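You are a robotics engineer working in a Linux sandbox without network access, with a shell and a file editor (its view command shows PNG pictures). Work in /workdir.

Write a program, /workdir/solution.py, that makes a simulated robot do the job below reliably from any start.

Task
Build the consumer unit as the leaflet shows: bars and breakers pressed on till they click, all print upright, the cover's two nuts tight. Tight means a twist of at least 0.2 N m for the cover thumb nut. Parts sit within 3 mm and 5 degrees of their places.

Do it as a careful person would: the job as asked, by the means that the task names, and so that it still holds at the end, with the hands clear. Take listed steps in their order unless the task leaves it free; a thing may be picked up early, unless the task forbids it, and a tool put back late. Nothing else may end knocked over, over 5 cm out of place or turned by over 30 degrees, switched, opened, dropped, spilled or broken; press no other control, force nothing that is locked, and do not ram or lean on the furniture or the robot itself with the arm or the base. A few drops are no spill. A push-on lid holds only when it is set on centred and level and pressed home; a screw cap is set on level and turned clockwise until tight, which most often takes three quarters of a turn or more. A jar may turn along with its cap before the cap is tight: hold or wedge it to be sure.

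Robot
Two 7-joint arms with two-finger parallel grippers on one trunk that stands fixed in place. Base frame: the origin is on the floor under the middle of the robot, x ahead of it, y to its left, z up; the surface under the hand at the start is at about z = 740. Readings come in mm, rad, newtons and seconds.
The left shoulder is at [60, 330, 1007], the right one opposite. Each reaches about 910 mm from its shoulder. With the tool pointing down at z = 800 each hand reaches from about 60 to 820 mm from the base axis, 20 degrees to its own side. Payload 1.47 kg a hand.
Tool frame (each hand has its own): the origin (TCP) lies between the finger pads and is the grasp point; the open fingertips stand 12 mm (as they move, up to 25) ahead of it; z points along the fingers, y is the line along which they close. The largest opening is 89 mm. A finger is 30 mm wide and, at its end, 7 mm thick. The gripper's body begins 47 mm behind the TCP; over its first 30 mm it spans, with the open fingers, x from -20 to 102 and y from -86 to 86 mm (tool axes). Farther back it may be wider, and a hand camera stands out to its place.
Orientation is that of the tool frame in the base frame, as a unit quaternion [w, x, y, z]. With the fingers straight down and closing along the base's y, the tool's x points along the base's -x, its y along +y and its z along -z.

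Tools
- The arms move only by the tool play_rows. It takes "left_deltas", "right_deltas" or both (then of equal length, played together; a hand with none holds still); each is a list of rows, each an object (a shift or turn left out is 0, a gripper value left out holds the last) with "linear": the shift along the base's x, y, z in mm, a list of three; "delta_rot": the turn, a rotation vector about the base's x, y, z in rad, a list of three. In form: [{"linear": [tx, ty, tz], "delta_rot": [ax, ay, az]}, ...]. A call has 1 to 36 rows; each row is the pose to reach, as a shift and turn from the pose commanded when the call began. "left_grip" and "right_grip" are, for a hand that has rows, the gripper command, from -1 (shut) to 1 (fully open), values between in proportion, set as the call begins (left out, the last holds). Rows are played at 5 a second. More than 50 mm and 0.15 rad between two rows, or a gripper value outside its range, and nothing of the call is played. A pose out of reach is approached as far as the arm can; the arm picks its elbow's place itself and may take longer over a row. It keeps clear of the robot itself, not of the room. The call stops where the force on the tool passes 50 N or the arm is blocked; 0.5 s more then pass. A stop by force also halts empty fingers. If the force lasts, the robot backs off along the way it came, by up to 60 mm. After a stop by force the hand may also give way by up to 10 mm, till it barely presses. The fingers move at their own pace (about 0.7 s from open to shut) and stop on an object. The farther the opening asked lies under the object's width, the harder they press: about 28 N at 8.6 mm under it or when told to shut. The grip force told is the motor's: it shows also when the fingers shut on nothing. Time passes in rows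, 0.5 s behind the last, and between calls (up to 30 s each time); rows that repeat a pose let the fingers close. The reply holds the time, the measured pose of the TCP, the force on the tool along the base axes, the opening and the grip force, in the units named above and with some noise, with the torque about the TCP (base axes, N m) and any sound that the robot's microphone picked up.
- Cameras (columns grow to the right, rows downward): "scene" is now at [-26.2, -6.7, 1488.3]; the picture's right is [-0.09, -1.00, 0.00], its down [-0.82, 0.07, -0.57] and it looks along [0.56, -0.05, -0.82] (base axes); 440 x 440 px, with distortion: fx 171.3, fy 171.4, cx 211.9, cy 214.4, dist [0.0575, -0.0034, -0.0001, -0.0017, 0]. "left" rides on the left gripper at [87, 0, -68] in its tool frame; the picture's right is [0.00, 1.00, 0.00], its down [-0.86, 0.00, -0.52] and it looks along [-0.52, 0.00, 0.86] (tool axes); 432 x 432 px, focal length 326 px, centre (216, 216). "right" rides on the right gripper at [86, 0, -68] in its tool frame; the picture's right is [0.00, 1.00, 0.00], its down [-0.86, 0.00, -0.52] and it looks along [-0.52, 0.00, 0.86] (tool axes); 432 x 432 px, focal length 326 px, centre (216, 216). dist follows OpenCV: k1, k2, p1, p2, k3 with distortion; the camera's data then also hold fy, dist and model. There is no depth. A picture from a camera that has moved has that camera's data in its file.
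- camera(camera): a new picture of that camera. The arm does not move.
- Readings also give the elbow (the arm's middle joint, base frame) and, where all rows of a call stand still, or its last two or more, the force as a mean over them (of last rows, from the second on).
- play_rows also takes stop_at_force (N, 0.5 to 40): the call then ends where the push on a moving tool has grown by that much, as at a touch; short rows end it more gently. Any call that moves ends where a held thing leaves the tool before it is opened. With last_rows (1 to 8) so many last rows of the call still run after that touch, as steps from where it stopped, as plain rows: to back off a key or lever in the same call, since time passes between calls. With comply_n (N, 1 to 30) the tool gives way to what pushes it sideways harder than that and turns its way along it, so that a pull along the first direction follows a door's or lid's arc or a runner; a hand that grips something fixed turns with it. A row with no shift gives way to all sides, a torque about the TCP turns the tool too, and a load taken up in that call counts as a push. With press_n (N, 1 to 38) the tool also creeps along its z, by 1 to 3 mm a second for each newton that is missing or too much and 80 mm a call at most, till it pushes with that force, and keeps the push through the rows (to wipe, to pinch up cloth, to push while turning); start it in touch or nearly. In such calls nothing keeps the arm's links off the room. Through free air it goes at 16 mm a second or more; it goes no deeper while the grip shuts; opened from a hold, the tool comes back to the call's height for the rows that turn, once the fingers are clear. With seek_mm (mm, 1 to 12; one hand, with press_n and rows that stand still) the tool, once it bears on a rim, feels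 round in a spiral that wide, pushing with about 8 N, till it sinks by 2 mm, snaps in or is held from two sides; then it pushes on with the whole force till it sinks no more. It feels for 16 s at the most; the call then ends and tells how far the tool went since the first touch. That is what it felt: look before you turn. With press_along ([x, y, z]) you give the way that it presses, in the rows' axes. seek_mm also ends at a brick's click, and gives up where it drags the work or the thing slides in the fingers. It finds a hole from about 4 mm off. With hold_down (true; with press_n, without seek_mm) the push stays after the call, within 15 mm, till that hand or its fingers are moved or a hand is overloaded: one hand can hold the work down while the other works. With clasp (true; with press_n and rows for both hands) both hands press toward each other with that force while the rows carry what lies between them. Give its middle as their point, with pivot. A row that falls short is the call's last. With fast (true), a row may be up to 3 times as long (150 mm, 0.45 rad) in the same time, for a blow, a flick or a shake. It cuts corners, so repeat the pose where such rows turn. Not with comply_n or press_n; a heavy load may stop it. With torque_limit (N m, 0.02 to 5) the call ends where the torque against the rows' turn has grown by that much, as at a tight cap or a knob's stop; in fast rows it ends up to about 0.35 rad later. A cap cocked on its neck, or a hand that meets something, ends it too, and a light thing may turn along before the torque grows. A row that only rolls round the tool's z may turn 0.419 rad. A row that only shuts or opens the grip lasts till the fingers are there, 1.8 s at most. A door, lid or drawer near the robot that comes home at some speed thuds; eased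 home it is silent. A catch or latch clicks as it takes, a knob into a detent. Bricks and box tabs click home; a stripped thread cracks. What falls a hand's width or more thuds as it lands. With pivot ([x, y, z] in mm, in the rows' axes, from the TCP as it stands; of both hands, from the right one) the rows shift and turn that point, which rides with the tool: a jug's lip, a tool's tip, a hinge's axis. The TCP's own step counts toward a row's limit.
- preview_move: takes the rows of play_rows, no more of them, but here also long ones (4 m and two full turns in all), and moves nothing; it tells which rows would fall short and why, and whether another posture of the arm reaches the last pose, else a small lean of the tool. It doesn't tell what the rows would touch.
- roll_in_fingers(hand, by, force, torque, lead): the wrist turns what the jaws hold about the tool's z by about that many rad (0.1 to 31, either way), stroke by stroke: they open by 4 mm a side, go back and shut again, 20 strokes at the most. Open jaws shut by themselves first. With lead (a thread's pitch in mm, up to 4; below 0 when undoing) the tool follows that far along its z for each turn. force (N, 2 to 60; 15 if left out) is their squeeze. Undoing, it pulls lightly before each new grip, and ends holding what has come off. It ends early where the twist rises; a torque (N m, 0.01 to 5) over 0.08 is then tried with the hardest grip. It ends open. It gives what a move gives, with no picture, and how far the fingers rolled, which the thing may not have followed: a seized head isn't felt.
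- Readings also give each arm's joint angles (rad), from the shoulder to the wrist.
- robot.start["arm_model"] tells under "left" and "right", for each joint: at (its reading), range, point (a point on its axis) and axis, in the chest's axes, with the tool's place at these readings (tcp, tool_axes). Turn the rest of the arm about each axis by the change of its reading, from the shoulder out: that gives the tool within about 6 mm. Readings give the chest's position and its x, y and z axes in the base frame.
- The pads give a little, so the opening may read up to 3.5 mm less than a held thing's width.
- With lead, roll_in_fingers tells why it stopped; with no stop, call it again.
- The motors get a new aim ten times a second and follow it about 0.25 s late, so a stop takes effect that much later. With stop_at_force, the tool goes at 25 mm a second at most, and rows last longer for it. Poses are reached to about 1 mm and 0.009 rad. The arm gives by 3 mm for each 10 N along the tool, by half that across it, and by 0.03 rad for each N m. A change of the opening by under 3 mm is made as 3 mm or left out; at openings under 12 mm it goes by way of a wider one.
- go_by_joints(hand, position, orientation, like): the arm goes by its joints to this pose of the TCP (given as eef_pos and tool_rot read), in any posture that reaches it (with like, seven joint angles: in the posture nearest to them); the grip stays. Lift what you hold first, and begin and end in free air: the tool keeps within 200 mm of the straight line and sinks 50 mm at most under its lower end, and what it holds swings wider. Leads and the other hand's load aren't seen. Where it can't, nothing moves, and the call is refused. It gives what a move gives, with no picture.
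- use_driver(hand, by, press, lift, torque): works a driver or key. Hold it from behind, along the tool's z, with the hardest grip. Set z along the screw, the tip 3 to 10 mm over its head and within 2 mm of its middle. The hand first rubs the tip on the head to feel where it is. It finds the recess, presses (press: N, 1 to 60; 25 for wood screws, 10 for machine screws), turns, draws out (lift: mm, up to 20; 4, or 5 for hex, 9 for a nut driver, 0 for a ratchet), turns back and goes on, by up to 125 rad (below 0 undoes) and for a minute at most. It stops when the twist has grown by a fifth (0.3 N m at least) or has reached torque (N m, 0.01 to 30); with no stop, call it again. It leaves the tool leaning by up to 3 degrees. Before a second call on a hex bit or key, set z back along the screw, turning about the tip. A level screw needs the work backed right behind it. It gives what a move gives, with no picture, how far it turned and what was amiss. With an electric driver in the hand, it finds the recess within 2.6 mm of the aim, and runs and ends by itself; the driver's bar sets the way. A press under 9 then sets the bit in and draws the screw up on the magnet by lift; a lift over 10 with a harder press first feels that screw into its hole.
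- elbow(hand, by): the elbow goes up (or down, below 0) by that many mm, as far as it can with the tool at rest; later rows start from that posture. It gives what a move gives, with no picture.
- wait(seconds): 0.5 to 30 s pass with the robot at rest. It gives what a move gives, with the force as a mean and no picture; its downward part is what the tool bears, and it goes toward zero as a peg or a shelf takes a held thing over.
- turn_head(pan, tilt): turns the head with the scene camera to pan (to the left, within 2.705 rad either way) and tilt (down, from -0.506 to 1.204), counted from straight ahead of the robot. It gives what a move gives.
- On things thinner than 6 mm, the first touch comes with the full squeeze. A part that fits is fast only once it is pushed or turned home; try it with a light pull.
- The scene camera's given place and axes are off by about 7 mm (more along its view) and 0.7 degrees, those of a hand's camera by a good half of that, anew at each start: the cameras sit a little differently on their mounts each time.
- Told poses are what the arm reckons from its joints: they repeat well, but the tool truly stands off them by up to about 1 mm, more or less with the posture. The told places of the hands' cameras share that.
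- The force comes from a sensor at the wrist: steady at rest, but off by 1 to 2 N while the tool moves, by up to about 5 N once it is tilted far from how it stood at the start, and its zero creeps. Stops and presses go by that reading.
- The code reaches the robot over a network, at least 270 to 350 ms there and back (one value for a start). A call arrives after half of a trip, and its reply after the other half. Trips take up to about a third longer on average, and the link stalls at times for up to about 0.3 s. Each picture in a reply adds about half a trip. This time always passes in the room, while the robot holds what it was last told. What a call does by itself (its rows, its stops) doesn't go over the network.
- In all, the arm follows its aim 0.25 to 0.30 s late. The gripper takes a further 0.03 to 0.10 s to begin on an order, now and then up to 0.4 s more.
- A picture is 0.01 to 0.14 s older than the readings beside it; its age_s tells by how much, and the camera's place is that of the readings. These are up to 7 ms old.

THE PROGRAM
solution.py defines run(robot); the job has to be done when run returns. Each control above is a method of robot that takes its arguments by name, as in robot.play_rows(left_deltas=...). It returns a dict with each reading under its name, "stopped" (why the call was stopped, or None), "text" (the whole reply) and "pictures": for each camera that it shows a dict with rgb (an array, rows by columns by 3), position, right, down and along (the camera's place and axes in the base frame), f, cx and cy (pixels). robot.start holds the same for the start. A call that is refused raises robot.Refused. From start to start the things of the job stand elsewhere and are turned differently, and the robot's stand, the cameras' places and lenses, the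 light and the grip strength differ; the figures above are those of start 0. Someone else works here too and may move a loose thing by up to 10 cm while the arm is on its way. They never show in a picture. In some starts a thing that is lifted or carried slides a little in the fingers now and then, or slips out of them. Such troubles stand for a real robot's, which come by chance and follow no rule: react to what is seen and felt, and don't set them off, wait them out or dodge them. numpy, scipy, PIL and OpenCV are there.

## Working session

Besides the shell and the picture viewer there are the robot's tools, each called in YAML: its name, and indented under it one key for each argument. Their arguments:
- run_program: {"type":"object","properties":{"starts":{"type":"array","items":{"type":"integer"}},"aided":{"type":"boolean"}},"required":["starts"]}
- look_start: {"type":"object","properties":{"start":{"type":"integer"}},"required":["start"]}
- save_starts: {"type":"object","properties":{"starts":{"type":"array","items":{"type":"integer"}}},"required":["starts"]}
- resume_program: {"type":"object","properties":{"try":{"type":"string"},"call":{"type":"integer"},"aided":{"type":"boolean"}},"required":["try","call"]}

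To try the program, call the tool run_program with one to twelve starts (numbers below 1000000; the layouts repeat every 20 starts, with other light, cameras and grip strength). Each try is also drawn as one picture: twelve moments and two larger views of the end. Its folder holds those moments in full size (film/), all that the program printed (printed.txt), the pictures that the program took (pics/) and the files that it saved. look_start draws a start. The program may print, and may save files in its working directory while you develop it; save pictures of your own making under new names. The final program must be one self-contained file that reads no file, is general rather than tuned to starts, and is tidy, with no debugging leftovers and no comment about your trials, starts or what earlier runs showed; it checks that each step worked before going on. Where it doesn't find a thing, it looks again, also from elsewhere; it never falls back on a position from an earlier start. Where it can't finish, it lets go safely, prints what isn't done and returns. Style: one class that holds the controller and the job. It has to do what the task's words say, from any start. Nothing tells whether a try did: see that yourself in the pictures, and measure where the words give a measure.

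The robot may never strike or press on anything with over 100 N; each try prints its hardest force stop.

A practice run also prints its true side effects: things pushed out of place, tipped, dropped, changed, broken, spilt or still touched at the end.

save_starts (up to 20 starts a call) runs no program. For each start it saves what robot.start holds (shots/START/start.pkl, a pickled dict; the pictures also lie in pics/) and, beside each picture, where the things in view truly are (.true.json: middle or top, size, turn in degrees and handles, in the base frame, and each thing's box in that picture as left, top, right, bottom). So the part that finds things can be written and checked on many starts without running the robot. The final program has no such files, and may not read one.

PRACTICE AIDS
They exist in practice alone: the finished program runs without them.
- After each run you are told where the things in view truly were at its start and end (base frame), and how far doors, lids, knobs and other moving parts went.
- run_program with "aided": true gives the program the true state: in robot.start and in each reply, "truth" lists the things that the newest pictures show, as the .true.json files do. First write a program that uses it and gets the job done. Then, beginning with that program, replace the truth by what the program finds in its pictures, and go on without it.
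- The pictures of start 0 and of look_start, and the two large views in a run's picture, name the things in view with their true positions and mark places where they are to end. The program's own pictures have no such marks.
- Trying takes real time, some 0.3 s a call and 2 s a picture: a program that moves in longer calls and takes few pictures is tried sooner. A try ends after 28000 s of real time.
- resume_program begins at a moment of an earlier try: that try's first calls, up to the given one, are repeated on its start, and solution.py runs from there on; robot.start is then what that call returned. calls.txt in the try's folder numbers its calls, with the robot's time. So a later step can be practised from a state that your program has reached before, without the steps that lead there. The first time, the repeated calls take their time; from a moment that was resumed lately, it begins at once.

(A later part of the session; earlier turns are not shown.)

```bash
cd /workdir; cat src/p1_geometry.py src/p2_models.py
```

```text
"""Builds the consumer unit: three bars, seven modules, the cover and its two nuts.

Every thing is modelled as a few boxes. The same model serves to find it in the
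hand cameras' pictures, to measure its pose from its edges, to choose grasps and
to keep the arms clear of it. Lengths are in mm, angles in rad; a pose is a 4x4
matrix, and a box is the 4x4 map of the cube [-1, 1]^3.
"""
import contextlib
import functools
import itertools
from types import SimpleNamespace

import cv2
import numpy as np
from scipy.optimize import linear_sum_assignment
from scipy.spatial.transform import Rotation

cv2.setNumThreads(1)

X, Y, Z = np.eye(3)
HANDS = ("left", "right")
OTHER = {"left": "right", "right": "left"}


# ---------------------------------------------------------------- geometry

def dot(a, b):
    return np.sum(a * b, axis=-1)


def length(v):
    return np.linalg.norm(v, axis=-1)


def unit(v):
    return v / np.maximum(length(v), 1e-12)[..., None]


def turn(axis, angle):
    """Rotation matrices about unit axes; both arguments broadcast."""
    angle = np.asarray(angle, float)[..., None, None]
    cross = np.cross(np.asarray(axis, float)[..., None, :], -np.eye(3))
    return np.eye(3) + np.sin(angle) * cross + (1 - np.cos(angle)) * (cross @ cross)


def turn_vector(rotation):
    return Rotation.from_matrix(rotation).as_rotvec()


def squared(matrix):
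    """The rotation nearest to a matrix."""
    u, _, v = np.linalg.svd(matrix)
    return u @ v


def rotate(rotation, v):
    return (rotation @ np.asarray(v, float)[..., None])[..., 0]


def frame(rotation=np.eye(3), position=(0, 0, 0)):
    rotation, position = np.asarray(rotation, float), np.asarray(position, float)
    pose = np.zeros(np.broadcast_shapes(rotation.shape[:-2], position.shape[:-1]) + (4, 4))
    pose[..., :3, :3], pose[..., :3, 3], pose[..., 3, 3] = rotation, position, 1
    return pose


def shift(v):
    return frame(position=v)


def spin(axis, angle, about=(0, 0, 0)):
    """The pose change that turns about an axis through a point."""
    rotation = turn(axis, angle)
    return frame(rotation, about - rotate(rotation, about))


def place(pose, points):
    return rotate(pose[..., :3, :3], points) + pose[..., :3, 3]


def inverse(pose):
    return np.linalg.inv(pose)


def apart(a, b, point=(0, 0, 0)):
    """How far two poses put a point apart, and the angle between them."""
    return length(place(a, point) - place(b, point)), length(turn_vector(a[:3, :3] @ b[:3, :3].T))


def among(pose, points):
    """Whether, seen from above, a pose is at one of some points."""
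    return any(length(pose[:2, 3] - point[:2]) < 20 for point in points)


def leading(scored, point, distance, angle, count):
    """The poses with the best scores, without those that are near a better one."""
    poses, chosen = np.array([pose for _, pose in sorted(scored, key=lambda pair: -pair[0])]), []
    while len(poses) and len(chosen) < count:
        chosen.append(poses[0])
        turned = (poses[:, :3, :3] * poses[0, :3, :3]).sum((1, 2)) < 1 + 2 * np.cos(angle)
        poses = poses[turned | (length(place(poses - poses[0], point)) > distance)]
    return chosen


def angle_about(axis, p, q):
    """The turn about an axis that brings p toward q."""
    return np.arctan2(dot(axis, np.cross(p, q)), dot(p, q) - dot(axis, p) * dot(axis, q))


def angles_for(h, axis, p, value):
    """The two turns of p about an axis after which h . p equals a value (NaN if none)."""
    fixed = dot(h, axis) * dot(axis, p)
    a, b = dot(h, p) - fixed, dot(h, np.cross(axis, p))
    cosine = (value - fixed) / np.maximum(np.hypot(a, b), 1e-9)
    spread = np.where(abs(cosine) <= 1, np.arccos(np.clip(cosine, -1, 1)), np.nan)
    return np.arctan2(b, a) + np.stack([spread, -spread])


def box(x0, x1, y0, y1, z0, z1):
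    low, high = np.array([x0, y0, z0], float), np.array([x1, y1, z1], float)
    return frame(np.diag(abs(high - low) / 2), (low + high) / 2)


def beam(a, b, half_width, half_thickness, side=X, overhang=0.0):
    """Boxes that run from a to b, with their width as nearly along `side` as can be."""
    a, b = np.asarray(a, float), np.asarray(b, float)
    along = unit(b - a)
    normal = unit(np.cross(along, side) + 1e-6)
    columns = [np.cross(normal, along) * half_width, normal * half_thickness,
               (b - a) / 2 + along * overhang]
    return frame(np.stack(columns, -1), (a + b) / 2)


def extent(boxes):
    """Half the size of the boxes along the axes of the frame they are given in."""
    return abs(boxes[..., :3, :3]).sum(-1)


def lowest(boxes):
    return (boxes[..., 2, 3] - extent(boxes)[..., 2]).min(-1)


def separation(a, b):
    """A lower bound on the distance of paired boxes; below zero they overlap."""
    edges_a, edges_b = a[:, :3, :3], b[:, :3, :3]
    axes_a, axes_b = unit(edges_a.swapaxes(1, 2)), unit(edges_b.swapaxes(1, 2))
    crossed = np.cross(axes_a[:, :, None], axes_b[:, None]).reshape(-1, 9, 3)
    axes = np.concatenate([axes_a, axes_b, unit(crossed + 1e-9)], 1)
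    between = abs(axes @ (b[:, :3, 3:] - a[:, :3, 3:]))[..., 0]
    return (between - abs(axes @ edges_a).sum(-1) - abs(axes @ edges_b).sum(-1)).max(-1)


def clearance(movers, obstacles, cap=20.0):
    """For each set of boxes (..., n, 4, 4), its distance from the obstacles, up to a cap."""
    sets = movers.reshape((-1,) + movers.shape[-3:])
    result = np.full(len(sets), float(cap))
    centres, halves = obstacles[:, :3, 3].astype("f4"), extent(obstacles).astype("f4")
    for first in range(0, len(sets), 64):
        chunk = sets[first:first + 64]
        own_centres, own_halves = chunk[..., :3, 3].astype("f4"), extent(chunk).astype("f4")
        near = np.ones(chunk.shape[:2] + (len(obstacles),), bool)
        for k in range(3):
            near &= (abs(own_centres[..., k, None] - centres[:, k])
                     < own_halves[..., k, None] + halves[:, k] + cap)
        i, j, k = np.nonzero(near)
        if len(i):
            np.minimum.at(result, first + i, separation(chunk[i, j], obstacles[k]))
    return result.reshape(movers.shape[:-3])


def hidden(points, eye, boxes, skin=0.25):
    """Which points have a box between them and the eye; the boxes' outer skin is clear."""
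    if not len(points):
        return np.zeros(0, bool)
    middle = points.mean(0)
    sight = eye - middle
    offsets = boxes[:, :3, 3] - middle
    nearest = np.clip(offsets @ sight / (sight @ sight), 0, 1)[:, None] * sight
    boxes = boxes[length(offsets - nearest) < length(extent(boxes)) + length(points - middle).max()]
    into = inverse(boxes).astype("f4")
    bound = np.maximum(1 - skin / np.linalg.norm(boxes[:, :3, :3], axis=1), 0.01)[..., None].astype("f4")
    start = into[:, :3, :3] @ points.T.astype("f4") + into[:, :3, 3:]
    way = place(into, eye).astype("f4")[..., None] - start
    way[way == 0] = 1e-9
    a, b = (-bound - start) / way, (bound - start) / way
    enter, leave = np.minimum(a, b).max(1), np.maximum(a, b).min(1)
    return ((leave > np.maximum(enter, 0)) & (enter < 1)).any(0)


# ---------------------------------------------------------------- models

# The ranges of hue (degrees), saturation and brightness in which each material shows.
COLOURS = {
    "white": ((-180, 180), (0, 0.15), (0.35, 9)), "black": ((10, 60), (0, 0.36), (0, 0.38)),
    "hole": ((-180, 180), (0, 1), (0, 0.37)), "wood": ((32, 42), (0.22, 0.4), (0.45, 1.1)),
    "red": ((-6, 12), (0.42, 1), (0.25, 9)), "orange": ((19, 27), (0.48, 1), (0.25, 9)),
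    "yellow": ((42, 51), (0.45, 1), (0.35, 9)), "brass": ((34, 58), (0.44, 1), (0.25, 9)),
    "green": ((85, 145), (0.25, 1), (0.15, 9)), "blue": ((215, 240), (0.25, 1), (0.2, 9)),
    "purple": ((262, 300), (0.2, 1), (0.2, 9)), "glint": ((50, 70), (0.14, 0.6), (0.95, 9)),
}
UPRIGHT = [np.eye(3)]
ON_A_SIDE = list(turn(Y, [np.pi / 2, -np.pi / 2]))
ON_AN_END = list(turn(X, [np.pi / 2, -np.pi / 2]))
SQUARELY = UPRIGHT + ON_A_SIDE + ON_AN_END + [turn(X, np.pi)]
ANYHOW = (ON_A_SIDE + list(turn(X, np.arange(16) * np.pi / 8))
          + [turn(Y, np.arccos(1 - k / 25)) @ turn(Z, 2.4 * k) for k in np.arange(0.5, 50)])
ASKEW = UPRIGHT + [turn(turn(Z, k * np.pi / 4) @ X, tilt) for k in range(8) for tilt in (0.2, 0.42)]
FULL_OPENING = 88.9


def ring(centre, axis, radius, count=16):
    """Points on a circle and its direction at each."""
    spokes = rotate(turn(axis, np.arange(count) * 2 * np.pi / count), np.roll(axis, 1))
    return centre + radius * spokes, np.cross(axis, spokes)


def line(a, b, count):
    """Points on a straight edge and its direction at each."""
    points = np.linspace(a, b, count)
    return points, np.tile(unit(points[-1] - points[0]), (count, 1))


def make_shape(parts, rests, step, marks=(), box_edges=True, **traits):
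    """Samples the visible edges and faces of a union of (material, box) parts.

    A later part covers an earlier one, and parts 1 mm thin are only paint. `marks` are
    further edges and `rests` the rotations in which the thing can lie on the table.
    Its traits are: `pinches`, the (box, axis) pairs that it may be gripped across;
    `slides`, sideways offsets of the fingers there; `yaws`, the range in which it may be
    turned on the table; `twins`, in how many turns it fits its place; and `entry`, the
    height above its place from which it passes close by other things.
    """
    boxes = np.array([b for _, b in parts])
    materials = np.array(["air"] + [m for m, _ in parts])
    into = inverse(boxes)[:, None]

    def material_at(points):
        inside = (abs(place(into, points)) <= 1).all(-1)
        return materials[(inside * np.arange(1, len(boxes) + 1)[:, None]).max(0)]

    def spread(half):
        count = max(1, round(2 * length(half) / step))
        return ((np.arange(count) + 0.5) / count * 2 - 1)[:, None] * half

    def inset(half):
        span = max(length(half) - 1.8, 0)
        return np.linspace(-span, span, 2 + int(span / step))[:, None] * unit(half)

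    edges, faces = list(marks), []
    for material, b in parts:
        centre = b[:3, 3]
        for k in range(3):
            u, v, w = np.roll(b[:3, :3].T, k, axis=0)
            for su, sv in itertools.product((-1, 1), repeat=2):
                points = centre + su * u + sv * v + spread(w)
                around = np.array([material_at(points + 0.3 * (i * unit(u) + j * unit(v)))
                                   for i, j in ((1, 1), (1, -1), (-1, -1), (-1, 1))])
                air = (around == "air").sum(0)
                mixed = ((around != "air") & (around != material)).any(0)
                points = points[(air == 3) | (mixed & (air > 0))]
                if box_edges:
                    edges.append((points, np.tile(unit(w), (len(points), 1))))
            for side in (w, -w):
                points = centre + side + (inset(u)[:, None] + inset(v)).reshape(-1, 3)
                points = points[(material_at(points + 0.3 * unit(side)) == "air")
                                & (material_at(points - 0.3 * unit(side)) == material)]
                if min(length(u), length(v)) > 2.2 and (material in COLOURS or material == "paint"):
                    faces.append((points, np.tile(unit(side), (len(points), 1)),
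                                  np.full(len(points), material, "U8")))
    edge_points, edge_ways = map(np.concatenate, zip(*edges))
    distinct = np.sort(np.unique(np.round(edge_points, 1), axis=0, return_index=True)[1])
    face_points, face_normals, face_materials = map(np.concatenate, zip(*faces))
    volumes = abs(np.linalg.det(boxes))
    solid = np.array([np.linalg.norm(b[:3, :3], axis=0).min() > 0.51 for b in boxes])
    return SimpleNamespace(
        **{"slides": [0], "yaws": (-np.pi, np.pi), "twins": 1, **traits},
        parts=parts, boxes=boxes[solid], rests=rests, box_edges=box_edges, grasps=None,
        centre=volumes @ boxes[:, :3, 3] / volumes.sum(), radius=length(edge_points[:, :2]).max(),
        edges=edge_points[distinct], edge_ways=edge_ways[distinct],
        faces=face_points, normals=face_normals, materials=face_materials)


def module_shape(width):
    """A breaker or switch: x across the rail's slot, the toggle toward -y, z up."""
    w = width / 2
    body, nose = box(-w, w, -40, 40, 5, 44), box(-w, w, -22.5, 22.5, 44, 62)
    parts = [("white", body), ("white", nose),
             ("white", box(-w, w, -40, -18.5, 0, 5)), ("white", box(-w, w, 18.5, 40, 0, 5)),
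             ("paint", box(2.5 - w, w - 2.5, -21, -10, 62, 70)),
             ("paint", box(0.8 - w, w - 0.8, 4, 21.7, 61, 62))]
    return make_shape(parts, UPRIGHT + ON_A_SIDE + ON_AN_END, 3.0, entry=25, pinches=[
        (nose, 1), (body, 1), (body, 0),
        (box(-w, w, -40, -23, 0, 44), 2), (box(-w, w, 23, 40, 0, 44), 2)])


def terminal_shape():
    body = box(-40, 40, -7, 7, 0, 16)
    parts = [("paint", body), ("metal", box(-34, 34, -4, 4, 16, 25))]
    screws = [ring(np.array([x, 0, 27]), Z, 2.85, 10) for x in np.arange(-27.5, 28, 11)]
    return make_shape(parts, UPRIGHT + ON_AN_END[:1], 3.0, screws, twins=2, entry=12,
                      pinches=[(body, 1), (body, 0), (box(-34, 34, -4, 4, 0, 27), 2)])


def busbar_shape():
    body = box(-80, 80, -6, 6, 0, 20)
    teeth = [("copper", box(x - 4.5, x + 4.5, -3, 3, 20, 27)) for x in range(-72, 73, 18)]
    return make_shape([("paint", body)] + teeth, UPRIGHT + ON_AN_END[:1], 3.0, twins=2, entry=12,
                      pinches=[(body, 1), (box(-76, 76, -5, 5, 0, 27), 2)])


def nut_shape():
    parts = [("brass", box(-12.2, 12.2, -4.6, 4.6, 0, 16)), ("brass", box(-4.6, 4.6, -12.2, 12.2, 0, 16)),
             ("brass", box(-9.2, 9.2, -9.2, 9.2, 0, 16)), ("hole", box(-2.3, 2.3, -2.3, 2.3, 15, 16))]
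    rings = [ring(15.6 * Z, Z, 12.8, 28), ring(0.5 * Z, Z, 12.8, 28), ring(16 * Z, Z, 3, 10)]
    sides = [line((x, 0, 2), (x, 0, 14), 7) for x in (-12.8, 12.8)]
    across = box(-NUT_WIDTH / 2, NUT_WIDTH / 2, -1.5, 1.5, 5.5, NUT_HEIGHT)
    return make_shape(parts, UPRIGHT, 3.0, rings + sides, box_edges=False, yaws=(0, 0), twins=8, entry=11,
                      slides=[-10, 0, 10], pinches=[(spin(Z, k * np.pi / 8) @ across, 0) for k in range(8)])


def cover_shape():
    ribs = [box(-80, 80, y - 6, y + 6, 3, 21) for y in (42, -58)]
    parts = [("white", box(-118, 118, 15.5, 100, 0, 3)), ("white", box(-118, 118, -100, -31.5, 0, 3)),
             ("white", box(-118, -82, -31.5, 15.5, 0, 3)), ("white", box(82, 118, -31.5, 15.5, 0, 3)),
             ("yellow", box(-75, 75, -89, -77, 2, 3))] + [("grey", rib) for rib in ribs]
    rings = [ring(np.array([x, 0, 3]), Z, 4, 10) for x in (-STUD_X, STUD_X)]
    return make_shape(parts, UPRIGHT, 5.0, rings, entry=28, pinches=[(ribs[0], 1)])


def base_shape(added=()):
    """The base and the parts added to it: x runs toward the main switch, y toward the terminal bars."""
    parts = [("white", box(-115, 115, -97, 97, 0, 3)), ("metal", box(-81.8, 81.8, -25.5, 9.5, 11.2, 12.3))]
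    rings = []
    for s in (-1, 1):
        parts += [("white", box(-118, 118, s * 97, s * 100, 0, RIM)),
                  ("white", box(s * 115, s * 118, -97, 97, 0, RIM)),
                  ("black", box(s * 81.8, s * 86.4, -27.5, 11.5, 3, 29.5)),
                  ("black", box(s * 80.8, s * 83.3, -64.7, -48.8, 3, 11.7)),
                  ("black", box(s * 67, s * 80.8, -64.7, -62.2, 3, 11.7))]
        for x in (-52, 52):
            parts.append(("black", box(x + s * 40.8, x + s * 43.3, 47.8, 68.2, 3, 11.7)))
            parts += [("black", box(x + s * 27, x + s * 40.8, y, y + 2.5, 3, 11.7)) for y in (47.8, 65.7)]
        rings += [ring(np.array([x, s * y, 28]), Y, 12) for x in (-70, 0, 70) for y in (97, 100.4)]
    for name, kind in KINDS.items():
        if name in BARS:
            x, y, half = kind.seat[0], kind.seat[1], (80, 6) if name == "busbar" else (40, 7)
            parts.append((kind.paint, box(x - half[0], x + half[0], y - half[1], y + half[1], 2.3, 3.3)))
        elif name in MODULES:
            x, half = kind.seat[0], 17 if kind.shape == "double" else 8
            parts.append((kind.paint, box(x - half, x + half, -6.7, 3.9, 12, 13)))
    shape = make_shape(parts + list(added), UPRIGHT, 6.0, rings)
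    posts = [box(x - r, x + r, -r, r, 3, top) for x in (-STUD_X, STUD_X) for r, top in ((5.3, RIM), (3, STUD_TOP))]
    shape.boxes = np.concatenate([shape.boxes, posts])
    return shape


def leaflet_shape():
    """A board that faces the robot and leans back over its foot, with bare table before it."""
    parts = [("wood", box(-260, 260, -125, -100, -0.9, 0)), ("foot", box(-210, 210, -94, 96.5, 0, 2)),
             ("white", beam((0, -95, 1), (0, 93, 264), 210, 1))]
    parts += [("wood", box(s * 215, s * 260, -100, 0, -0.9, 0)) for s in (-1, 1)]
    marks = [line((-208, -96.5, 1), (208, -96.5, 1), 50)]
    for x in (-210.3, 210.3):
        marks += [line((x, -90, 2), (x, 94, 2), 20), line((x, -93, 6), (x, 90, 262), 30)]
    return make_shape(parts, UPRIGHT, 12.0, marks, box_edges=False, yaws=(-2.6, -0.5))


def finger_tip(opening):
    """How far the fingertips stand ahead of the TCP."""
    return np.sqrt(55 ** 2 - (opening / 2 - 9) ** 2) - 29.2


def finger_outline(opening):
    """The edges that the fully open fingers show their camera, in the tool's frame."""
    w, lines = opening / 2, []
    for s in (-1, 1):
        lines += [line((16, s * (w + 3), 9.5), (16, s * (w + 6), 9.5), 6),
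                  line((16, s * (w + 6.7), 7.5), (16, s * (w + 6.7), -2.5), 10),
                  line((-10, s * w, 10.85), (10, s * w, 10.85), 12),
                  line((-14.6, s * w, 6), (-14.6, s * w, -14), 14)]
    return tuple(map(np.concatenate, zip(*lines)))


def gripper_boxes(opening):
    """The gripper in its tool frame: two pads first, then the rest from front to back."""
    w, tip = opening / 2, finger_tip(opening)
    elbow_y, elbow_z = 52 + 0.7 * w, -44 - 0.013 * w * w
    sides = [[box(-15, 15, s * w, s * (w + 7), tip - 42, tip),
              box(-8, 8, s * (w + 7), s * (w + 14.5), tip - 42, tip - 9),
              box(-14, 14, s * (w + 1), s * (w + 20), -50, tip - 40),
              beam((0, s * (w + 14), tip - 46), (0, s * elbow_y, elbow_z), 11, 7, overhang=3)] for s in (-1, 1)]
    return np.array([b for pair in zip(*sides) for b in pair] + [
        box(-25, 33, -55, 55, -100, -47), box(-9, 9, -elbow_y - 4, elbow_y + 4, -90, elbow_z),
        box(74, 110, -15, 15, -101, -66), box(33, 80, -7, 7, -128, -90), box(-58, -25, -22, 22, -123, -81),
        box(-39, 39, -53, 53, -150, -100), box(-43, 43, -43, 43, -200, -150)])


def make_grasps(shape):
    """Tool poses in a shape's frame at which the pads bear well on one of its pinches.

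    Grasps of one group differ only a little in where they take hold.
    """
    def grid(u, v, inset, spacing, most):
        rows = []
        for half in (u, v):
            span = max(length(half) - inset, 0)
            count = min(2 * round(span / spacing) + 1, most)
            rows.append(np.linspace(-span, span, count)[:, None] * unit(half) * (count > 1))
        return (rows[0][:, None] + rows[1]).reshape(-1, 3)

    found, turns = [], np.arange(24) * np.pi / 12
    for b, k in shape.pinches:
        closing, u, v = np.roll(b[:3, :3].T, -k, axis=0)
        width, area = 2 * length(closing), 4 * length(u) * length(v)
        tips, spots = b[:3, 3] + grid(u, v, 1.5, 3.7, 15), b[:3, 3] + grid(u, v, 0.8, 1.6, 61)
        boxes = gripper_boxes(width + 0.6)
        for y, angle, slide in itertools.product((unit(closing), -unit(closing)), turns, shape.slides):
            z = turn(y, angle) @ unit(u)
            axes = np.stack([np.cross(y, z), y, z], 1)
            tools = frame(axes, tips + slide * axes[:, 0] - finger_tip(width) * z)
            local = (spots - tips[:, None]) @ axes
            on_pad = (abs(local[..., 0] - slide) < 15) & (local[..., 2] < 0) & (local[..., 2] > -36)
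            bearing = np.minimum(on_pad.mean(1) * area / min(area, 260), 1)
            keep = bearing > 0.4
            keep[keep] = ((clearance(tools[keep, None] @ boxes[:2], shape.boxes, 1) > 0.1)
                          & (clearance(tools[keep, None] @ boxes[2:], shape.boxes, 3) > 2))
            contacts = on_pad[keep] @ spots / on_pad[keep].sum(1)[:, None]
            lever = length(np.cross(contacts - shape.centre, y))
            costs = 2 * (1 - bearing[keep]) ** 2 + (lever / 45) ** 2 + (abs(slide) / 20) ** 2
            groups = 1000 * len(found) + np.round(contacts / 28) @ (100, 10, 1)
            found.append((tools[keep], np.full(keep.sum(), width), contacts, costs, groups))
    fields = ("tools", "widths", "contacts", "costs", "groups")
    return SimpleNamespace(**dict(zip(fields, map(np.concatenate, zip(*found)))))


def subset(grasps, index):
    return SimpleNamespace(**{field: values[np.atleast_1d(index)] for field, values in vars(grasps).items()})


RIM, STUD_X, STUD_TOP = 54.0, 101.0, 73.0
NOSE_TOP, THREAD_TOP, NUT_WIDTH, NUT_HEIGHT = 69.8, 63.0, 26.4, 16.0
BARS = ("busbar", "earth bar", "neutral bar")
MODULES = ("main switch", "earth leakage module", "hob breaker", "oven breaker",
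           "socket breaker", "fridge breaker", "light breaker")
NUTS = ("first nut", "second nut")
PARTS = BARS + MODULES + ("cover",) + NUTS

# Every thing's shape, the colour of its painted faces and its place in the base's frame.
KINDS = {name: SimpleNamespace(shape=shape, paint=paint, seat=seat and np.array(seat, float))
         for name, shape, paint, seat in [
    ("leaflet", "leaflet", None, None),
    ("base", "base", None, None),
    ("busbar", "busbar", "orange", (0, -55.5, 3)),
    ("earth bar", "terminal", "green", (52, 58, 3)),
    ("neutral bar", "terminal", "blue", (-52, 58, 3)),
    ("main switch", "double", "red", (63, -8, 7.8)),
    ("earth leakage module", "double", "yellow", (27, -8, 7.8)),
    ("hob breaker", "single", "black", (0, -8, 7.8)),
    ("oven breaker", "single", "purple", (-18, -8, 7.8)),
    ("socket breaker", "single", "blue", (-36, -8, 7.8)),
    ("fridge breaker", "single", "orange", (-54, -8, 7.8)),
    ("light breaker", "single", "green", (-72, -8, 7.8)),
    ("cover", "cover", None, (0, 0, RIM)),
    ("first nut", "nut", None, (STUD_X, 0, THREAD_TOP)),
    ("second nut", "nut", None, (-STUD_X, 0, THREAD_TOP)),
]}
```

```bash
cd /workdir; cat src/p3_motion.py
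```

```text
# ---------------------------------------------------------------- the robot and the job

TABLE = 740.0
CAMERA = frame(turn(Y, -0.543) @ turn(Z, np.pi / 2), (86.3, 0, -67.4))
WORKSPACE = ((150, -780), (1150, 700))
SURVEYS = ((0, 0, 0.0), (-20, 60, 0.3), (-50, -70, 0.05), (30, 110, -0.15))   # shifts of the viewpoints, and lean
HALF_TURN = spin(Z, np.pi)
UPSIDE_DOWN = spin(X, np.pi, NUT_HEIGHT / 2 * Z)
NO_BOXES = np.zeros((0, 4, 4))
STAND_OFF = 76.0      # from this far back, the camera looks straight at what is to be gripped
CARRY_HEIGHT = 92.0   # above the table, this clears everything but the leaflet
HAND_OVER_COST = 2.5
GIVE = 0.25           # mm that a hand gives way sideways for each newton
TIGHT = 0.26          # N m; what the nuts need, and a margin for the reading
STROKE = 1.36         # how far the fingers can turn a nut without meeting the modules

# How far a pose may be off, along and about three axes, when it is fitted to a picture.
ON_TABLE = (30, 30, 1e-3, 1e-5, 1e-5, 0.5)
NEAR_TABLE = (30, 30, 0.1, 1e-5, 1e-5, 0.5)
IN_HAND = (8, 0.03, 8, 0.001, 0.25, 0.001)
IN_SEAT = (2, 2, 5, 0.1, 0.1, 0.05)
IN_THE_AIR = (5, 5, 5, 0.1, 0.1, 0.1)
TUMBLED = (10, 10, 10, 0.3, 0.3, 0.3)
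CLOSING_IN = (8, 5, 3, 2, 2)   # pixels within which edges are sought, round by round
CLEAR_FIT, GOOD_FIT, FAIR_FIT, POOR_FIT = 0.6, 0.45, 0.3, 0.2
ROUGH_FIT = 0.08   # enough while the cameras are not yet calibrated


class Builder:
    """Drives both arms through the job. A step that fails raises RuntimeError."""

    def __init__(self, robot):
        self.robot, self.state = robot, robot.start
        self.arms = {hand: self.read_arm(robot.start, hand) for hand in HANDS}
        self.shapes = {
            "single": module_shape(17.6), "double": module_shape(35.6), "terminal": terminal_shape(),
            "busbar": busbar_shape(), "nut": nut_shape(), "cover": cover_shape(),
            "base": base_shape(), "leaflet": leaflet_shape()}
        self.table = TABLE
        self.mount = {hand: CAMERA for hand in HANDS}       # each camera's pose on its gripper
        self.gains = {hand: np.ones(3) for hand in HANDS}   # each camera's white balance
        self.poses = {}     # the things that rest on the table
        self.held = {}      # hand -> name, pose in the tool's frame, grasp
        self.lost = {}      # where things were before they went missing
        self.placed = {}    # parts that are in their places but not yet fast -> their poses in the base's frame
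        self.laid = {}      # which way the tops of parts faced when they were put down
        self.done = []
        self.missed = []   # grasps that have failed on the present part
        self.calibrated = False
        self.spots = []     # places where the table has been seen to carry something
        self.ruled_out = []   # places where a search has found nothing
        self.mistaken = []    # places where a part has proved not to be when the hand came for it
        self.surveys = itertools.cycle(SURVEYS)
        self.clicked = set()
        self.unsure = False   # whether it is time to look everything over
        self.random = np.random.default_rng(0)

    # ------------------------------------------------------------ the arms' model

    @staticmethod
    def read_arm(start, hand):
        model = start["arm_model"][hand]
        chest = frame(np.transpose(start["chest axes"]), start["chest position"])
        axes, points = unit(rotate(chest[:3, :3], model["axis"])), place(chest, model["point"])
        wrist_end = points[6] + axes[6] * dot(points[5] - points[6], axes[6])
        links = {2: beam(points[1], points[3], 70, 60, axes[3], 50),
                 3: beam(points[3], points[4], 70, 55, axes[3], 45),
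                 5: beam(points[5], wrist_end, 70, 50, axes[5], 45)}
        return SimpleNamespace(
            at=np.array(model["at"]), limits=np.array(model["range"]), axes=axes, points=points, links=links,
            tool=chest @ frame(squared(np.transpose(model["tool_axes"])), model["tcp"]))

    def joint_motion(self, hand, joint, change):
        return spin(self.arms[hand].axes[joint], change, self.arms[hand].points[joint])

    def forward(self, hand, postures):
        """The tool's pose and the links' boxes at joint angles."""
        arm, motion, links = self.arms[hand], np.eye(4), []
        for joint in range(7):
            motion = motion @ self.joint_motion(hand, joint, postures[..., joint] - arm.at[joint])
            if joint in arm.links:
                links.append(motion @ arm.links[joint])
        return motion @ arm.tool, np.stack(links, -3)

    def postures(self, hand, tools):
        """The joint angles that reach each tool pose, for many angles of the last joint."""
        arm = self.arms[hand]
        w, shoulder, elbow, wrist = arm.axes, arm.points[0], arm.points[3], arm.points[4]
        upper, fore = elbow - shoulder, wrist - elbow
        d7 = np.linspace(*arm.limits[6], 64) - arm.at[6]
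        motion = (tools @ inverse(arm.tool))[:, None] @ self.joint_motion(hand, 6, -d7)
        v = rotate(motion[..., :3, :3].swapaxes(-1, -2), shoulder - motion[..., :3, 3]) - wrist
        d4 = angles_for(upper, w[3], fore, (dot(v, v) - upper @ upper - fore @ fore) / 2)
        d4 = d4[int(upper @ np.cross(w[3], fore) > 0)]
        u = place(self.joint_motion(hand, 3, -d4), shoulder) - wrist
        d6 = angles_for(w[4], w[5], v, dot(w[4], u))
        d5 = angle_about(w[4], rotate(turn(w[5], d6), v), u)
        rest = motion[..., :3, :3] @ (turn(w[3], d4) @ turn(w[4], d5) @ turn(w[5], d6)).swapaxes(-1, -2)
        third = rotate(rest, w[2])
        d2 = angles_for(w[0], w[1], w[2], dot(w[0], third))
        d1 = angle_about(w[0], rotate(turn(w[1], d2), w[2]), third)
        second = rotate(turn(w[1], -d2), rotate(turn(w[0], -d1), rotate(rest, w[1])))
        changes = np.stack(np.broadcast_arrays(d1, d2, angle_about(w[2], w[1], second), d4, d5, d6, d7), -1)
        middle = arm.limits.mean(1)
        angles = (arm.at + changes - middle + np.pi) % (2 * np.pi) - np.pi + middle
        return np.moveaxis(angles, 2, 0).reshape(len(tools), -1, 7)

    def strain(self, hand, postures):
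        """A posture's cost: near its limits, stretched out or with the elbow swung aside."""
        limits = self.arms[hand].limits
        margin = np.minimum(postures - limits[:, 0], limits[:, 1] - postures)
        cost = (10 * (np.maximum(0.5 - margin, 0) ** 2).sum(-1) + 8 * np.maximum(0.95 - postures[..., 3], 0) ** 2
                + 0.5 * postures[..., 2] ** 2 + 0.2 * postures[..., 4] ** 2)
        return np.where(margin.min(-1) > 0.15, cost, np.inf)

    @staticmethod
    def bent_back(postures, tools):
        """Whether the wrist is bent back with the tool nearly level, which go_by_joints does not keep to."""
        return (postures[..., 5] < 0) & (tools[..., 2, 2] > -0.28)

    def reach(self, hand, tools, hovers=None):
        """The cost of reaching each tool pose straight from its hover, and the posture there."""
        costs, chosen, now = [np.zeros(0)], [np.zeros((0, 7))], self.joints(hand)
        obstacles = self.obstacles()
        for first in range(0, len(tools), 40):
            postures = self.postures(hand, tools[first:first + 40])
            cost = self.strain(hand, postures) + 0.03 * np.nan_to_num((postures - now) ** 2).sum(-1)
            cost[self.bent_back(postures, tools[first:first + 40, None])] = np.inf
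            best = np.arange(len(cost)), cost.argmin(1)
            cost, posture = cost[best], np.nan_to_num(postures[best])
            cost[clearance(self.forward(hand, posture)[1], obstacles, 12) < 10] = np.inf
            if hovers is not None:
                postures = self.postures(hand, hovers[first:first + 40])
                change = np.nan_to_num((postures - posture[:, None]) ** 2).sum(-1)
                extra = np.where(change < 1.5, 0.3 * self.strain(hand, postures) + change, np.inf)
                extra[self.bent_back(postures, hovers[first:first + 40, None])] = np.inf
                best = best[0], extra.argmin(1)
                cost, posture = cost + extra[best], np.nan_to_num(postures[best])
            costs.append(cost)
            chosen.append(posture)
        return np.concatenate(costs), np.concatenate(chosen)

    # ------------------------------------------------------------ what is where

    def tool(self, hand):
        quaternion = np.roll(self.state[hand + "_tool_rot"], -1)
        return frame(Rotation.from_quat(quaternion).as_matrix(), self.state[hand + "_eef_pos"])

    def joints(self, hand):
        return np.array(self.state[hand + "_joint angles"], float)

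    def width(self, hand):
        return self.state[hand + "_width"]

    def force(self, hand):
        return np.array(self.state.get(hand + "_mean force") or self.state[hand + "_force"], float)

    def shape(self, name):
        return self.shapes[KINDS[name].shape]

    def hand_boxes(self, hand):
        """The gripper and what it holds, in the tool's frame."""
        boxes = gripper_boxes(self.width(hand))
        if hand not in self.held:
            return boxes
        return np.concatenate([boxes, self.held[hand].pose @ self.shape(self.held[hand].name).boxes])

    def arm_boxes(self, hand, postures):
        tools, links = self.forward(hand, postures)
        return np.concatenate([tools[..., None, :, :] @ self.hand_boxes(hand), links], -3)

    def solids(self, *without):
        """The boxes of the things at rest."""
        poses = dict(self.poses)
        if "base" in poses:
            poses.update({name: poses["base"] @ seat for name, seat in self.placed.items()})
        return np.concatenate([NO_BOXES] + [pose @ self.shape(name).boxes
                                            for name, pose in poses.items() if name not in without])

    def obstacles(self, *without):
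        """The table and the things on it; for what is not found yet, all the room it could take."""
        boxes = [box(-200, 1500, -1200, 1200, self.table - 100, self.table + STUD_TOP * bool(self.lost))]
        if "leaflet" in self.poses:
            boxes.append(self.poses["leaflet"] @ beam((0, -95, 1), (0, 93, 264), 216, 7, overhang=6))
        else:
            boxes.append(box(600, 1500, -1200, 1200, self.table, self.table + 270))
        return np.concatenate([boxes, self.solids(*without)])

    # ------------------------------------------------------------ moving

    def command(self, control, **arguments):
        """Calls one of the robot's controls and tells why it was stopped, if it was."""
        self.state = getattr(self.robot, control)(**arguments)
        if any(line.startswith("heard") and ("snap" in line or "click" in line)
               for line in self.state["text"].splitlines()):
            self.clicked.add(self.next_part())
        self.check_grips()
        return self.state["stopped"]

    def nudge(self, hand, way, swing=(0, 0, 0), step=30.0, roll=0.12, delay=0, hold=0, **options):
        """Shifts and turns the tool along a straight line, with still rows before and after."""
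        way, swing = np.asarray(way, float), np.asarray(swing, float)
        count = int(np.clip(np.ceil(max(length(way) / step, length(swing) / roll)), 1, 36 - delay - hold))
        rows = [{"linear": (share * way).tolist(), "delta_rot": (share * swing).tolist()}
                for share in np.clip(np.arange(1 - delay, count + hold + 1) / count, 0, 1)]
        return self.command("play_rows", **{hand + "_deltas": rows}, **options)

    def glide(self, hand, goal, gain=1.0, **options):
        now = self.tool(hand)
        way, swing = goal[:3, 3] - now[:3, 3], turn_vector(goal[:3, :3] @ now[:3, :3].T)
        return self.nudge(hand, gain * way, gain * swing, **options)

    def settle(self, hand, goal, point=(0, 0, 0), within=0.35):
        """Corrects the tool's pose till a point that rides with it is at its goal."""
        for _ in range(5):
            distance, angle = apart(self.tool(hand), goal, point)
            if distance < within and angle < 0.02 * within:
                break
            self.glide(hand, goal, 1.0 if distance > 2 else 0.8, step=10, hold=1)
        if apart(self.tool(hand), goal, point)[0] > 2.5:
            raise RuntimeError("the hand does not get to its place")

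    @staticmethod
    def grip(hand, opening):
        return {hand + "_grip": float(np.clip(2 * opening / FULL_OPENING - 1, -1, 1))}

    def open_to(self, hand, opening):
        self.nudge(hand, (0, 0, 0), **self.grip(hand, opening))

    def grips(self, hand, grasp):
        """Whether the fingers stand at a grasp's width, less what the pads give."""
        return abs(self.width(hand) - grasp.widths[0] + 1) < 3

    def check_grips(self):
        """Raises if a part has left the fingers, and notes where to look for it."""
        for hand, held in list(self.held.items()):
            if self.width(hand) < 3:
                self.lost[held.name] = self.tool(hand)[:3, 3]
                del self.held[hand]
                raise RuntimeError("it slipped out of the fingers")

    def route(self, hand, goal):
        """Postures by way of which the arm gets to a goal clear of everything."""
        start, limits = self.joints(hand), self.arms[hand].limits
        obstacles = np.concatenate([self.obstacles(), self.arm_boxes(OTHER[hand], self.joints(OTHER[hand]))])

        def room(postures):
            return clearance(self.arm_boxes(hand, postures), obstacles, 20)

        def clear(a, b):
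            path = np.linspace(a, b, int(abs(b - a).max() / 0.05) + 3)
            allowed = np.minimum(ends[0] + 40 * length(path - start), ends[1] + 40 * length(path - goal))
            return (room(path) > np.minimum(allowed, 18) - 2).all()

        ends = room(np.array([start, goal]))
        if ends[1] < 1:
            raise RuntimeError("there is no room for the arm")
        if clear(start, goal):
            return [goal]
        detours = self.random.normal((0, -0.2, 0, 0, 0, 0, 0), (0.25, 0.2, 0.1, 0.25, 0.1, 0.3, 0.1), (90, 7))
        vias = start + self.random.choice((0, 0.5, 1), (90, 1)) * (goal - start) + detours
        vias = np.clip(vias[np.argsort(length(detours))], limits[:, 0] + 0.2, limits[:, 1] - 0.2)
        leaving, arriving = [], []
        for via in vias[(room(vias) > 18) & ~self.bent_back(vias, self.forward(hand, vias)[0])]:
            out, back = clear(start, via), clear(via, goal)
            if out and back:
                return [via, goal]
            leaving += [via] * int(out)
            arriving += [via] * int(back)
        for a, b in itertools.product(leaving[:8], arriving[:8]):
            if clear(a, b):
                return [a, b, goal]
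        raise RuntimeError("there is no clear way for the arm")

    def swing(self, hand, goal, tool=None, splits=3):
        """Goes straight in joint space, in legs along which the tool stays near a straight line."""
        path = np.linspace(self.joints(hand), goal, 9)
        tools = self.forward(hand, path)[0]
        tool, points = tools[-1] if tool is None else tool, tools[:, :3, 3]
        straight = (length(points - np.linspace(points[0], points[-1], 9)).max() < 150
                    and points[:, 2].min() > points[[0, -1], 2].min() - 35)
        if straight or not splits:
            try:
                stopped = self.command(
                    "go_by_joints", hand=hand, position=tool[:3, 3].tolist(), like=goal.tolist(),
                    orientation=np.roll(Rotation.from_matrix(tool[:3, :3]).as_quat(), 1).tolist())
                if stopped:
                    raise RuntimeError(f"the arm was stopped: {stopped}")
                return
            except self.robot.Refused:
                if not splits:
                    raise
        self.swing(hand, path[4], None, splits - 1)
        self.swing(hand, goal, tool, splits - 1)

    def travel(self, hand, posture, tool=None, make_way=True):
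        """Takes an arm through free air to a posture, after the other one has made way."""
        other = OTHER[hand]
        path = self.arm_boxes(hand, np.linspace(self.joints(hand), posture, 8))
        if make_way and clearance(path, self.arm_boxes(other, self.joints(other)), 70).min() < 70:
            self.park(other)
        *vias, goal = self.route(hand, posture)
        for via in vias:
            self.swing(hand, via)
        self.swing(hand, goal, tool)

    def go_to(self, hand, tool, onward=None, make_way=True):
        """Travels to a tool pose, in a posture from which the arm can glide on to another."""
        cost, posture = self.reach(hand, tool[None]) if onward is None else self.reach(hand, onward[None], tool[None])
        if not np.isfinite(cost[0]):
            raise RuntimeError("a pose is out of reach")
        self.travel(hand, posture[0], tool, make_way)

    def park(self, hand):
        side = 1 if hand == "left" else -1
        tool = frame(turn(Z, 0.5 * side) @ turn(X, np.pi), (360, 470 * side, self.table + 300))
        if apart(self.tool(hand), tool)[0] > 20:
            self.go_to(hand, tool, make_way=False)
```

```bash
cd /workdir; cat src/p6_plan.py
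```

```text
    # ------------------------------------------------------------ choosing grasps

    def grasps(self, name):
        shape = self.shape(name)
        shape.grasps = shape.grasps or make_grasps(shape)
        return shape.grasps

    def held_grasp(self, hand):
        """The grasp in which a hand really has its part."""
        held = self.held[hand]
        return SimpleNamespace(**{**vars(held.grasp), "tools": inverse(held.pose)[None]})

    def seats(self, name):
        """The poses, in the base's frame, in which a part fits its place."""
        twins = self.shape(name).twins
        return frame(turn(Z, np.arange(twins) * 2 * np.pi / twins), KINDS[name].seat)

    @staticmethod
    def over_seat(name, tools):
        return shift(max(CARRY_HEIGHT - KINDS[name].seat[2], 45) * Z) @ tools

    @staticmethod
    def stood_off(tools):
        return tools @ shift(-STAND_OFF * Z)

    @staticmethod
    def finger_room(tools, widths, gap, obstacles, cap=5.0):
        """How far the gripper stays from obstacles, both gripping and opened by a gap a side."""
        room = np.zeros(len(tools))
        for width in np.unique(widths):
            boxes = np.concatenate([gripper_boxes(width)[:2], gripper_boxes(min(width + 2 * gap, FULL_OPENING))])
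            room[widths == width] = clearance(tools[widths == width, None] @ boxes, obstacles, cap)
        return room

    def hold_costs(self, name, grasps, pose, seating=False):
        """What speaks against each grasp on a thing at a pose: a leaning tool and want of room."""
        tools = pose @ grasps.tools
        lean = 1 + tools[:, 2, 2]
        cost = np.where(lean < 0.55, grasps.costs + (14 if seating else 3) * lean, np.inf)
        if seating:
            off_centre = dot(grasps.contacts, np.cross(grasps.tools[:, :3, 1], Z))
            cost += (off_centre / 8) ** 2
        usable = np.isfinite(cost)
        room = self.finger_room(tools[usable], grasps.widths[usable], 2.5, self.obstacles(name))
        needed = 0.8 if len(tools) > 1 else -0.5
        cost[usable] += np.where(room > needed, ((5 - room) / 4) ** 2, np.inf)
        return cost

    def with_reach(self, hand, grasps, pose, cost, hover):
        """Keeps the best grasp of each group and adds what it costs a hand to get there."""
        order = np.argsort(cost)[:np.isfinite(cost).sum()]
        leaders = order[np.unique(grasps.groups[order], return_index=True)[1]]
        tools, total = pose @ grasps.tools[leaders], np.full(len(cost), np.inf)
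        total[leaders] = cost[leaders] + self.reach(hand, tools, hover(tools))[0]
        return total

    def seat_costs(self, hand, name, grasps, before=0.0):
        """For each of a part's seats and each grasp, what it costs a hand to put the part there."""
        costs = []
        for seat in self.poses["base"] @ self.seats(name):
            cost = before + self.hold_costs(name, grasps, seat, seating=True)
            costs.append(self.with_reach(hand, grasps, seat, cost, functools.partial(self.over_seat, name)))
        return np.array(costs)

    def plan_meeting(self, name, grips):
        """The cost of, and a pose for, a thing in the air that both hands hold at given tool poses."""
        left, right = (place(grips[hand], -200 * Z) for hand in HANDS)
        middle = (grips["left"][:3, 3] + grips["right"][:3, 3]) / 2
        across = unit(left - right)
        ahead = unit(np.cross(across, left + right - 2 * middle) + 1e-6)
        own = frame(squared(np.stack([ahead, across, np.cross(ahead, across)], 1)), middle)
        attitudes = [turn(Z, yaw) @ turn(X, roll) @ turn(Y, pitch)
                     for yaw, roll, pitch in itertools.product((-0.5, 0, 0.5), (-0.35, 0, 0.35), (0, -0.5))]
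        spots = np.array(list(itertools.product((380, 480), (-100, 30, 160), [self.table + 170])))
        poses = (frame(np.array(attitudes)[:, None], spots) @ inverse(own)).reshape(-1, 4, 4)
        beside_base = abs(place(inverse(self.poses["base"]), place(poses, middle))[:, :2]) - (118, 100)
        cost = 0.02 * np.clip(70 - beside_base.max(1), 0, 100)
        obstacles, arms = self.obstacles(name), {}
        for hand in HANDS:
            tools = poses @ grips[hand]
            cost[clearance(tools[:, None] @ gripper_boxes(FULL_OPENING), obstacles, 25) < 25] = np.inf
            extra, postures = self.reach(hand, tools, self.stood_off(tools))
            cost, arms[hand] = cost + 0.5 * extra, self.forward(hand, postures)[1]
        for best in np.argsort(cost)[:10]:
            if np.isfinite(cost[best]) and clearance(arms["left"][best], arms["right"][best]) > 15:
                return cost[best], poses[best]
        return np.inf, None

    def plan_hand_over(self, giver, name, grasps, costs):
        """The best way to pass a part on for seating: cost, the giver's grasp, the taker's, the part's pose."""
        taker, finals, pairs = OTHER[giver], self.grasps(name), []
        firsts = np.argsort(costs)[:min(np.isfinite(costs).sum(), 60)]
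        seating = self.seat_costs(taker, name, finals).min(0) if len(firsts) else np.zeros(0)
        for final in np.argsort(seating)[:min(np.isfinite(seating).sum(), 10)]:
            boxes = gripper_boxes(min(finals.widths[final] + 12, FULL_OPENING))
            boxes = np.concatenate([finals.tools[final] @ shift(-back * Z) @ boxes for back in (0, 35)])
            room = np.minimum(*(self.finger_room(grasps.tools[firsts] @ shift(-back * Z), grasps.widths[firsts],
                                                 5, boxes, 15) for back in (0, 35)))
            total = costs[firsts] + seating[final] + np.where(room > 3, ((15 - room) / 10) ** 2, np.inf)
            pairs += [(total[k], firsts[k], final) for k in np.argsort(total)[:2] if np.isfinite(total[k])]
        best = np.inf, None, None, None
        for cost, first, final in sorted(pairs)[:8]:
            if cost + HAND_OVER_COST + 0.3 < best[0]:
                extra, pose = self.plan_meeting(name, {giver: grasps.tools[first], taker: finals.tools[final]})
                if cost + HAND_OVER_COST + extra < best[0]:
                    best = cost + HAND_OVER_COST + extra, first, subset(finals, final), pose
        return best

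    def laying_costs(self, name, grasps):
        """For each way of resting and each grasp, the pose in which to let a part go, and what speaks against it.

        Only by way of the table can a nut be turned upright, so that counts for more.
        """
        shape = self.shape(name)
        rests = np.array([self.lying(shape, rest) for rest in SQUARELY])[:, None]
        tools = rests @ grasps.tools
        fingers = np.array([gripper_boxes(min(width + 8, FULL_OPENING)) for width in grasps.widths])
        drops = np.maximum(self.table - lowest(tools[:, :, None] @ fingers), 0)
        costs = ((12 if name in NUTS else 3) * (1 - rests[..., 2, 2]) + drops / 2 + 3 * (1 + tools[..., 2, 2])
                 + (place(rests, shape.centre)[..., 2] - self.table) / 10)
        return shift(drops[..., None] * Z) @ rests, np.where((tools[..., 2, 2] < -0.45) & (drops < 20), costs, np.inf)

    def plan_pick(self, name):
        """The hand and the grasp with which to pick a part up, or None if there is none.

        It goes to its place in that grasp, or after a hand-over, or else to a handier spot.
        """
        grasps, pose, plans = self.grasps(name), self.poses[name], []
        picking = self.hold_costs(name, grasps, pose)
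        for missed in self.missed:
            picking += 3 * (length((grasps.tools - missed)[:, :3] @ (0, 0, 40, 1)) < 15)
        for hand in HANDS:
            alone = self.with_reach(hand, grasps, pose, picking, self.stood_off)
            if np.isfinite(alone.min()):
                usable = np.flatnonzero(np.isfinite(alone))
                cost = alone[usable] + np.minimum(self.laying_costs(name, subset(grasps, usable))[1].min(0), 40)
                plans.append((cost.min() + 50, hand, usable[cost.argmin()]))
                for cost in self.seat_costs(hand, name, grasps, picking):
                    cost = self.with_reach(hand, grasps, pose, cost, self.stood_off)
                    plans.append((cost.min(), hand, cost.argmin()))
                if name in BARS + MODULES and min(plans)[0] > alone.min() + HAND_OVER_COST + 1:
                    cost, first = self.plan_hand_over(hand, name, grasps, alone)[:2]
                    plans.append((cost, hand, first or 0))
        if not plans:
            return None
        _, hand, index = min(plans)
        return hand, subset(grasps, index)

    def plan_drag(self, name):
        """A hand, its pose with the shut fingers on top of a part, and a way to draw the part to more room."""
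        pose, shape, obstacles = self.poses[name], self.shape(name), self.obstacles(name)
        centre, fingers = place(pose, shape.centre), gripper_boxes(0)
        tools = frame(turn(Z, np.arange(12) * np.pi / 6) @ turn(X, np.pi), centre)
        tools = shift(np.arange(120.0)[:, None, None] * Z) @ np.concatenate([tools @ shift(x * X) for x in (0, 9, -9)])
        touching = (clearance(tools[..., None, :, :] @ fingers, pose @ shape.boxes) < 0).sum(0)
        tools, plans = tools[np.minimum(touching, 119), np.arange(len(touching))], []
        off_centre = length(tools[:, :2, 3] - centre[:2]) / 9
        reach = {hand: self.reach(hand, tools, self.stood_off(tools))[0] + off_centre for hand in HANDS}
        for way in np.concatenate([span * turn(Z, np.arange(8) * np.pi / 4) @ X for span in (15, 35)]):
            room = clearance(shift([0 * way, way / 2, way])[:, None, None] @ tools[:, None] @ fingers, obstacles).min(0)
            blocked = -clearance(shift(way + 3 * Z) @ pose @ shape.boxes, obstacles, 0)
            cost = (min(self.hold_costs(name, self.grasps(name), shift(way) @ pose).min(), 8) + blocked
                    + max(330 - centre[0] - way[0], 0) / 20 + self.random.random())
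            for hand in HANDS:
                total = np.where(room > 1, cost + reach[hand] + 3 / np.maximum(room, 1), np.inf)
                plans.append((total.min(), hand, tools[total.argmin()], way))
        cost, *plan = min(plans, key=lambda plan: plan[0])
        if not np.isfinite(cost):
            raise RuntimeError("no hand can get at it")
        return plan

    def plan_put_down(self, hand):
        """A pose on bare table for what a hand holds, as handy for both hands as can be."""
        held, spots = self.held[hand], np.array(self.spots)
        shape, grasp = self.shape(held.name), self.held_grasp(hand)
        spots = np.unique(np.round((spots[:, None] + spots).reshape(-1, 2) / 60), axis=0) * 30
        rests, laying = self.laying_costs(held.name, grasp)
        moves = frame(turn(Z, np.arange(8) * np.pi / 4)[:, None], np.pad(spots, ((0, 0), (0, 1)))).reshape(-1, 1, 4, 4)
        poses = (moves @ rests[np.isfinite(laying)]).reshape(-1, 4, 4)
        tools, centres = poses @ grasp.tools, place(poses, shape.centre)
        room = clearance(poses[:, None] @ shape.boxes, self.solids(), 40)
        farthest = np.max([length(centres - self.arms[h].points[0]) for h in HANDS], 0)
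        cost = (np.tile(laying[np.isfinite(laying)], len(moves)) + np.where(room > 8, (40 - room) / 10, np.inf)
                + abs(farthest - 620) / 50 + np.maximum(380 - centres[:, 0], 0) / 30)
        best = np.argsort(cost)[:min(np.isfinite(cost).sum(), 400)]
        best = best[self.finger_room(tools[best], grasp.widths.repeat(len(best)), 4, self.obstacles()) > -0.5]
        cost = cost[best] + self.reach(hand, tools[best], shift(CARRY_HEIGHT * Z) @ tools[best])[0]
        if not np.isfinite(cost).any():
            raise RuntimeError("there is no place to put it down")
        return poses[best[cost.argmin()]]
```

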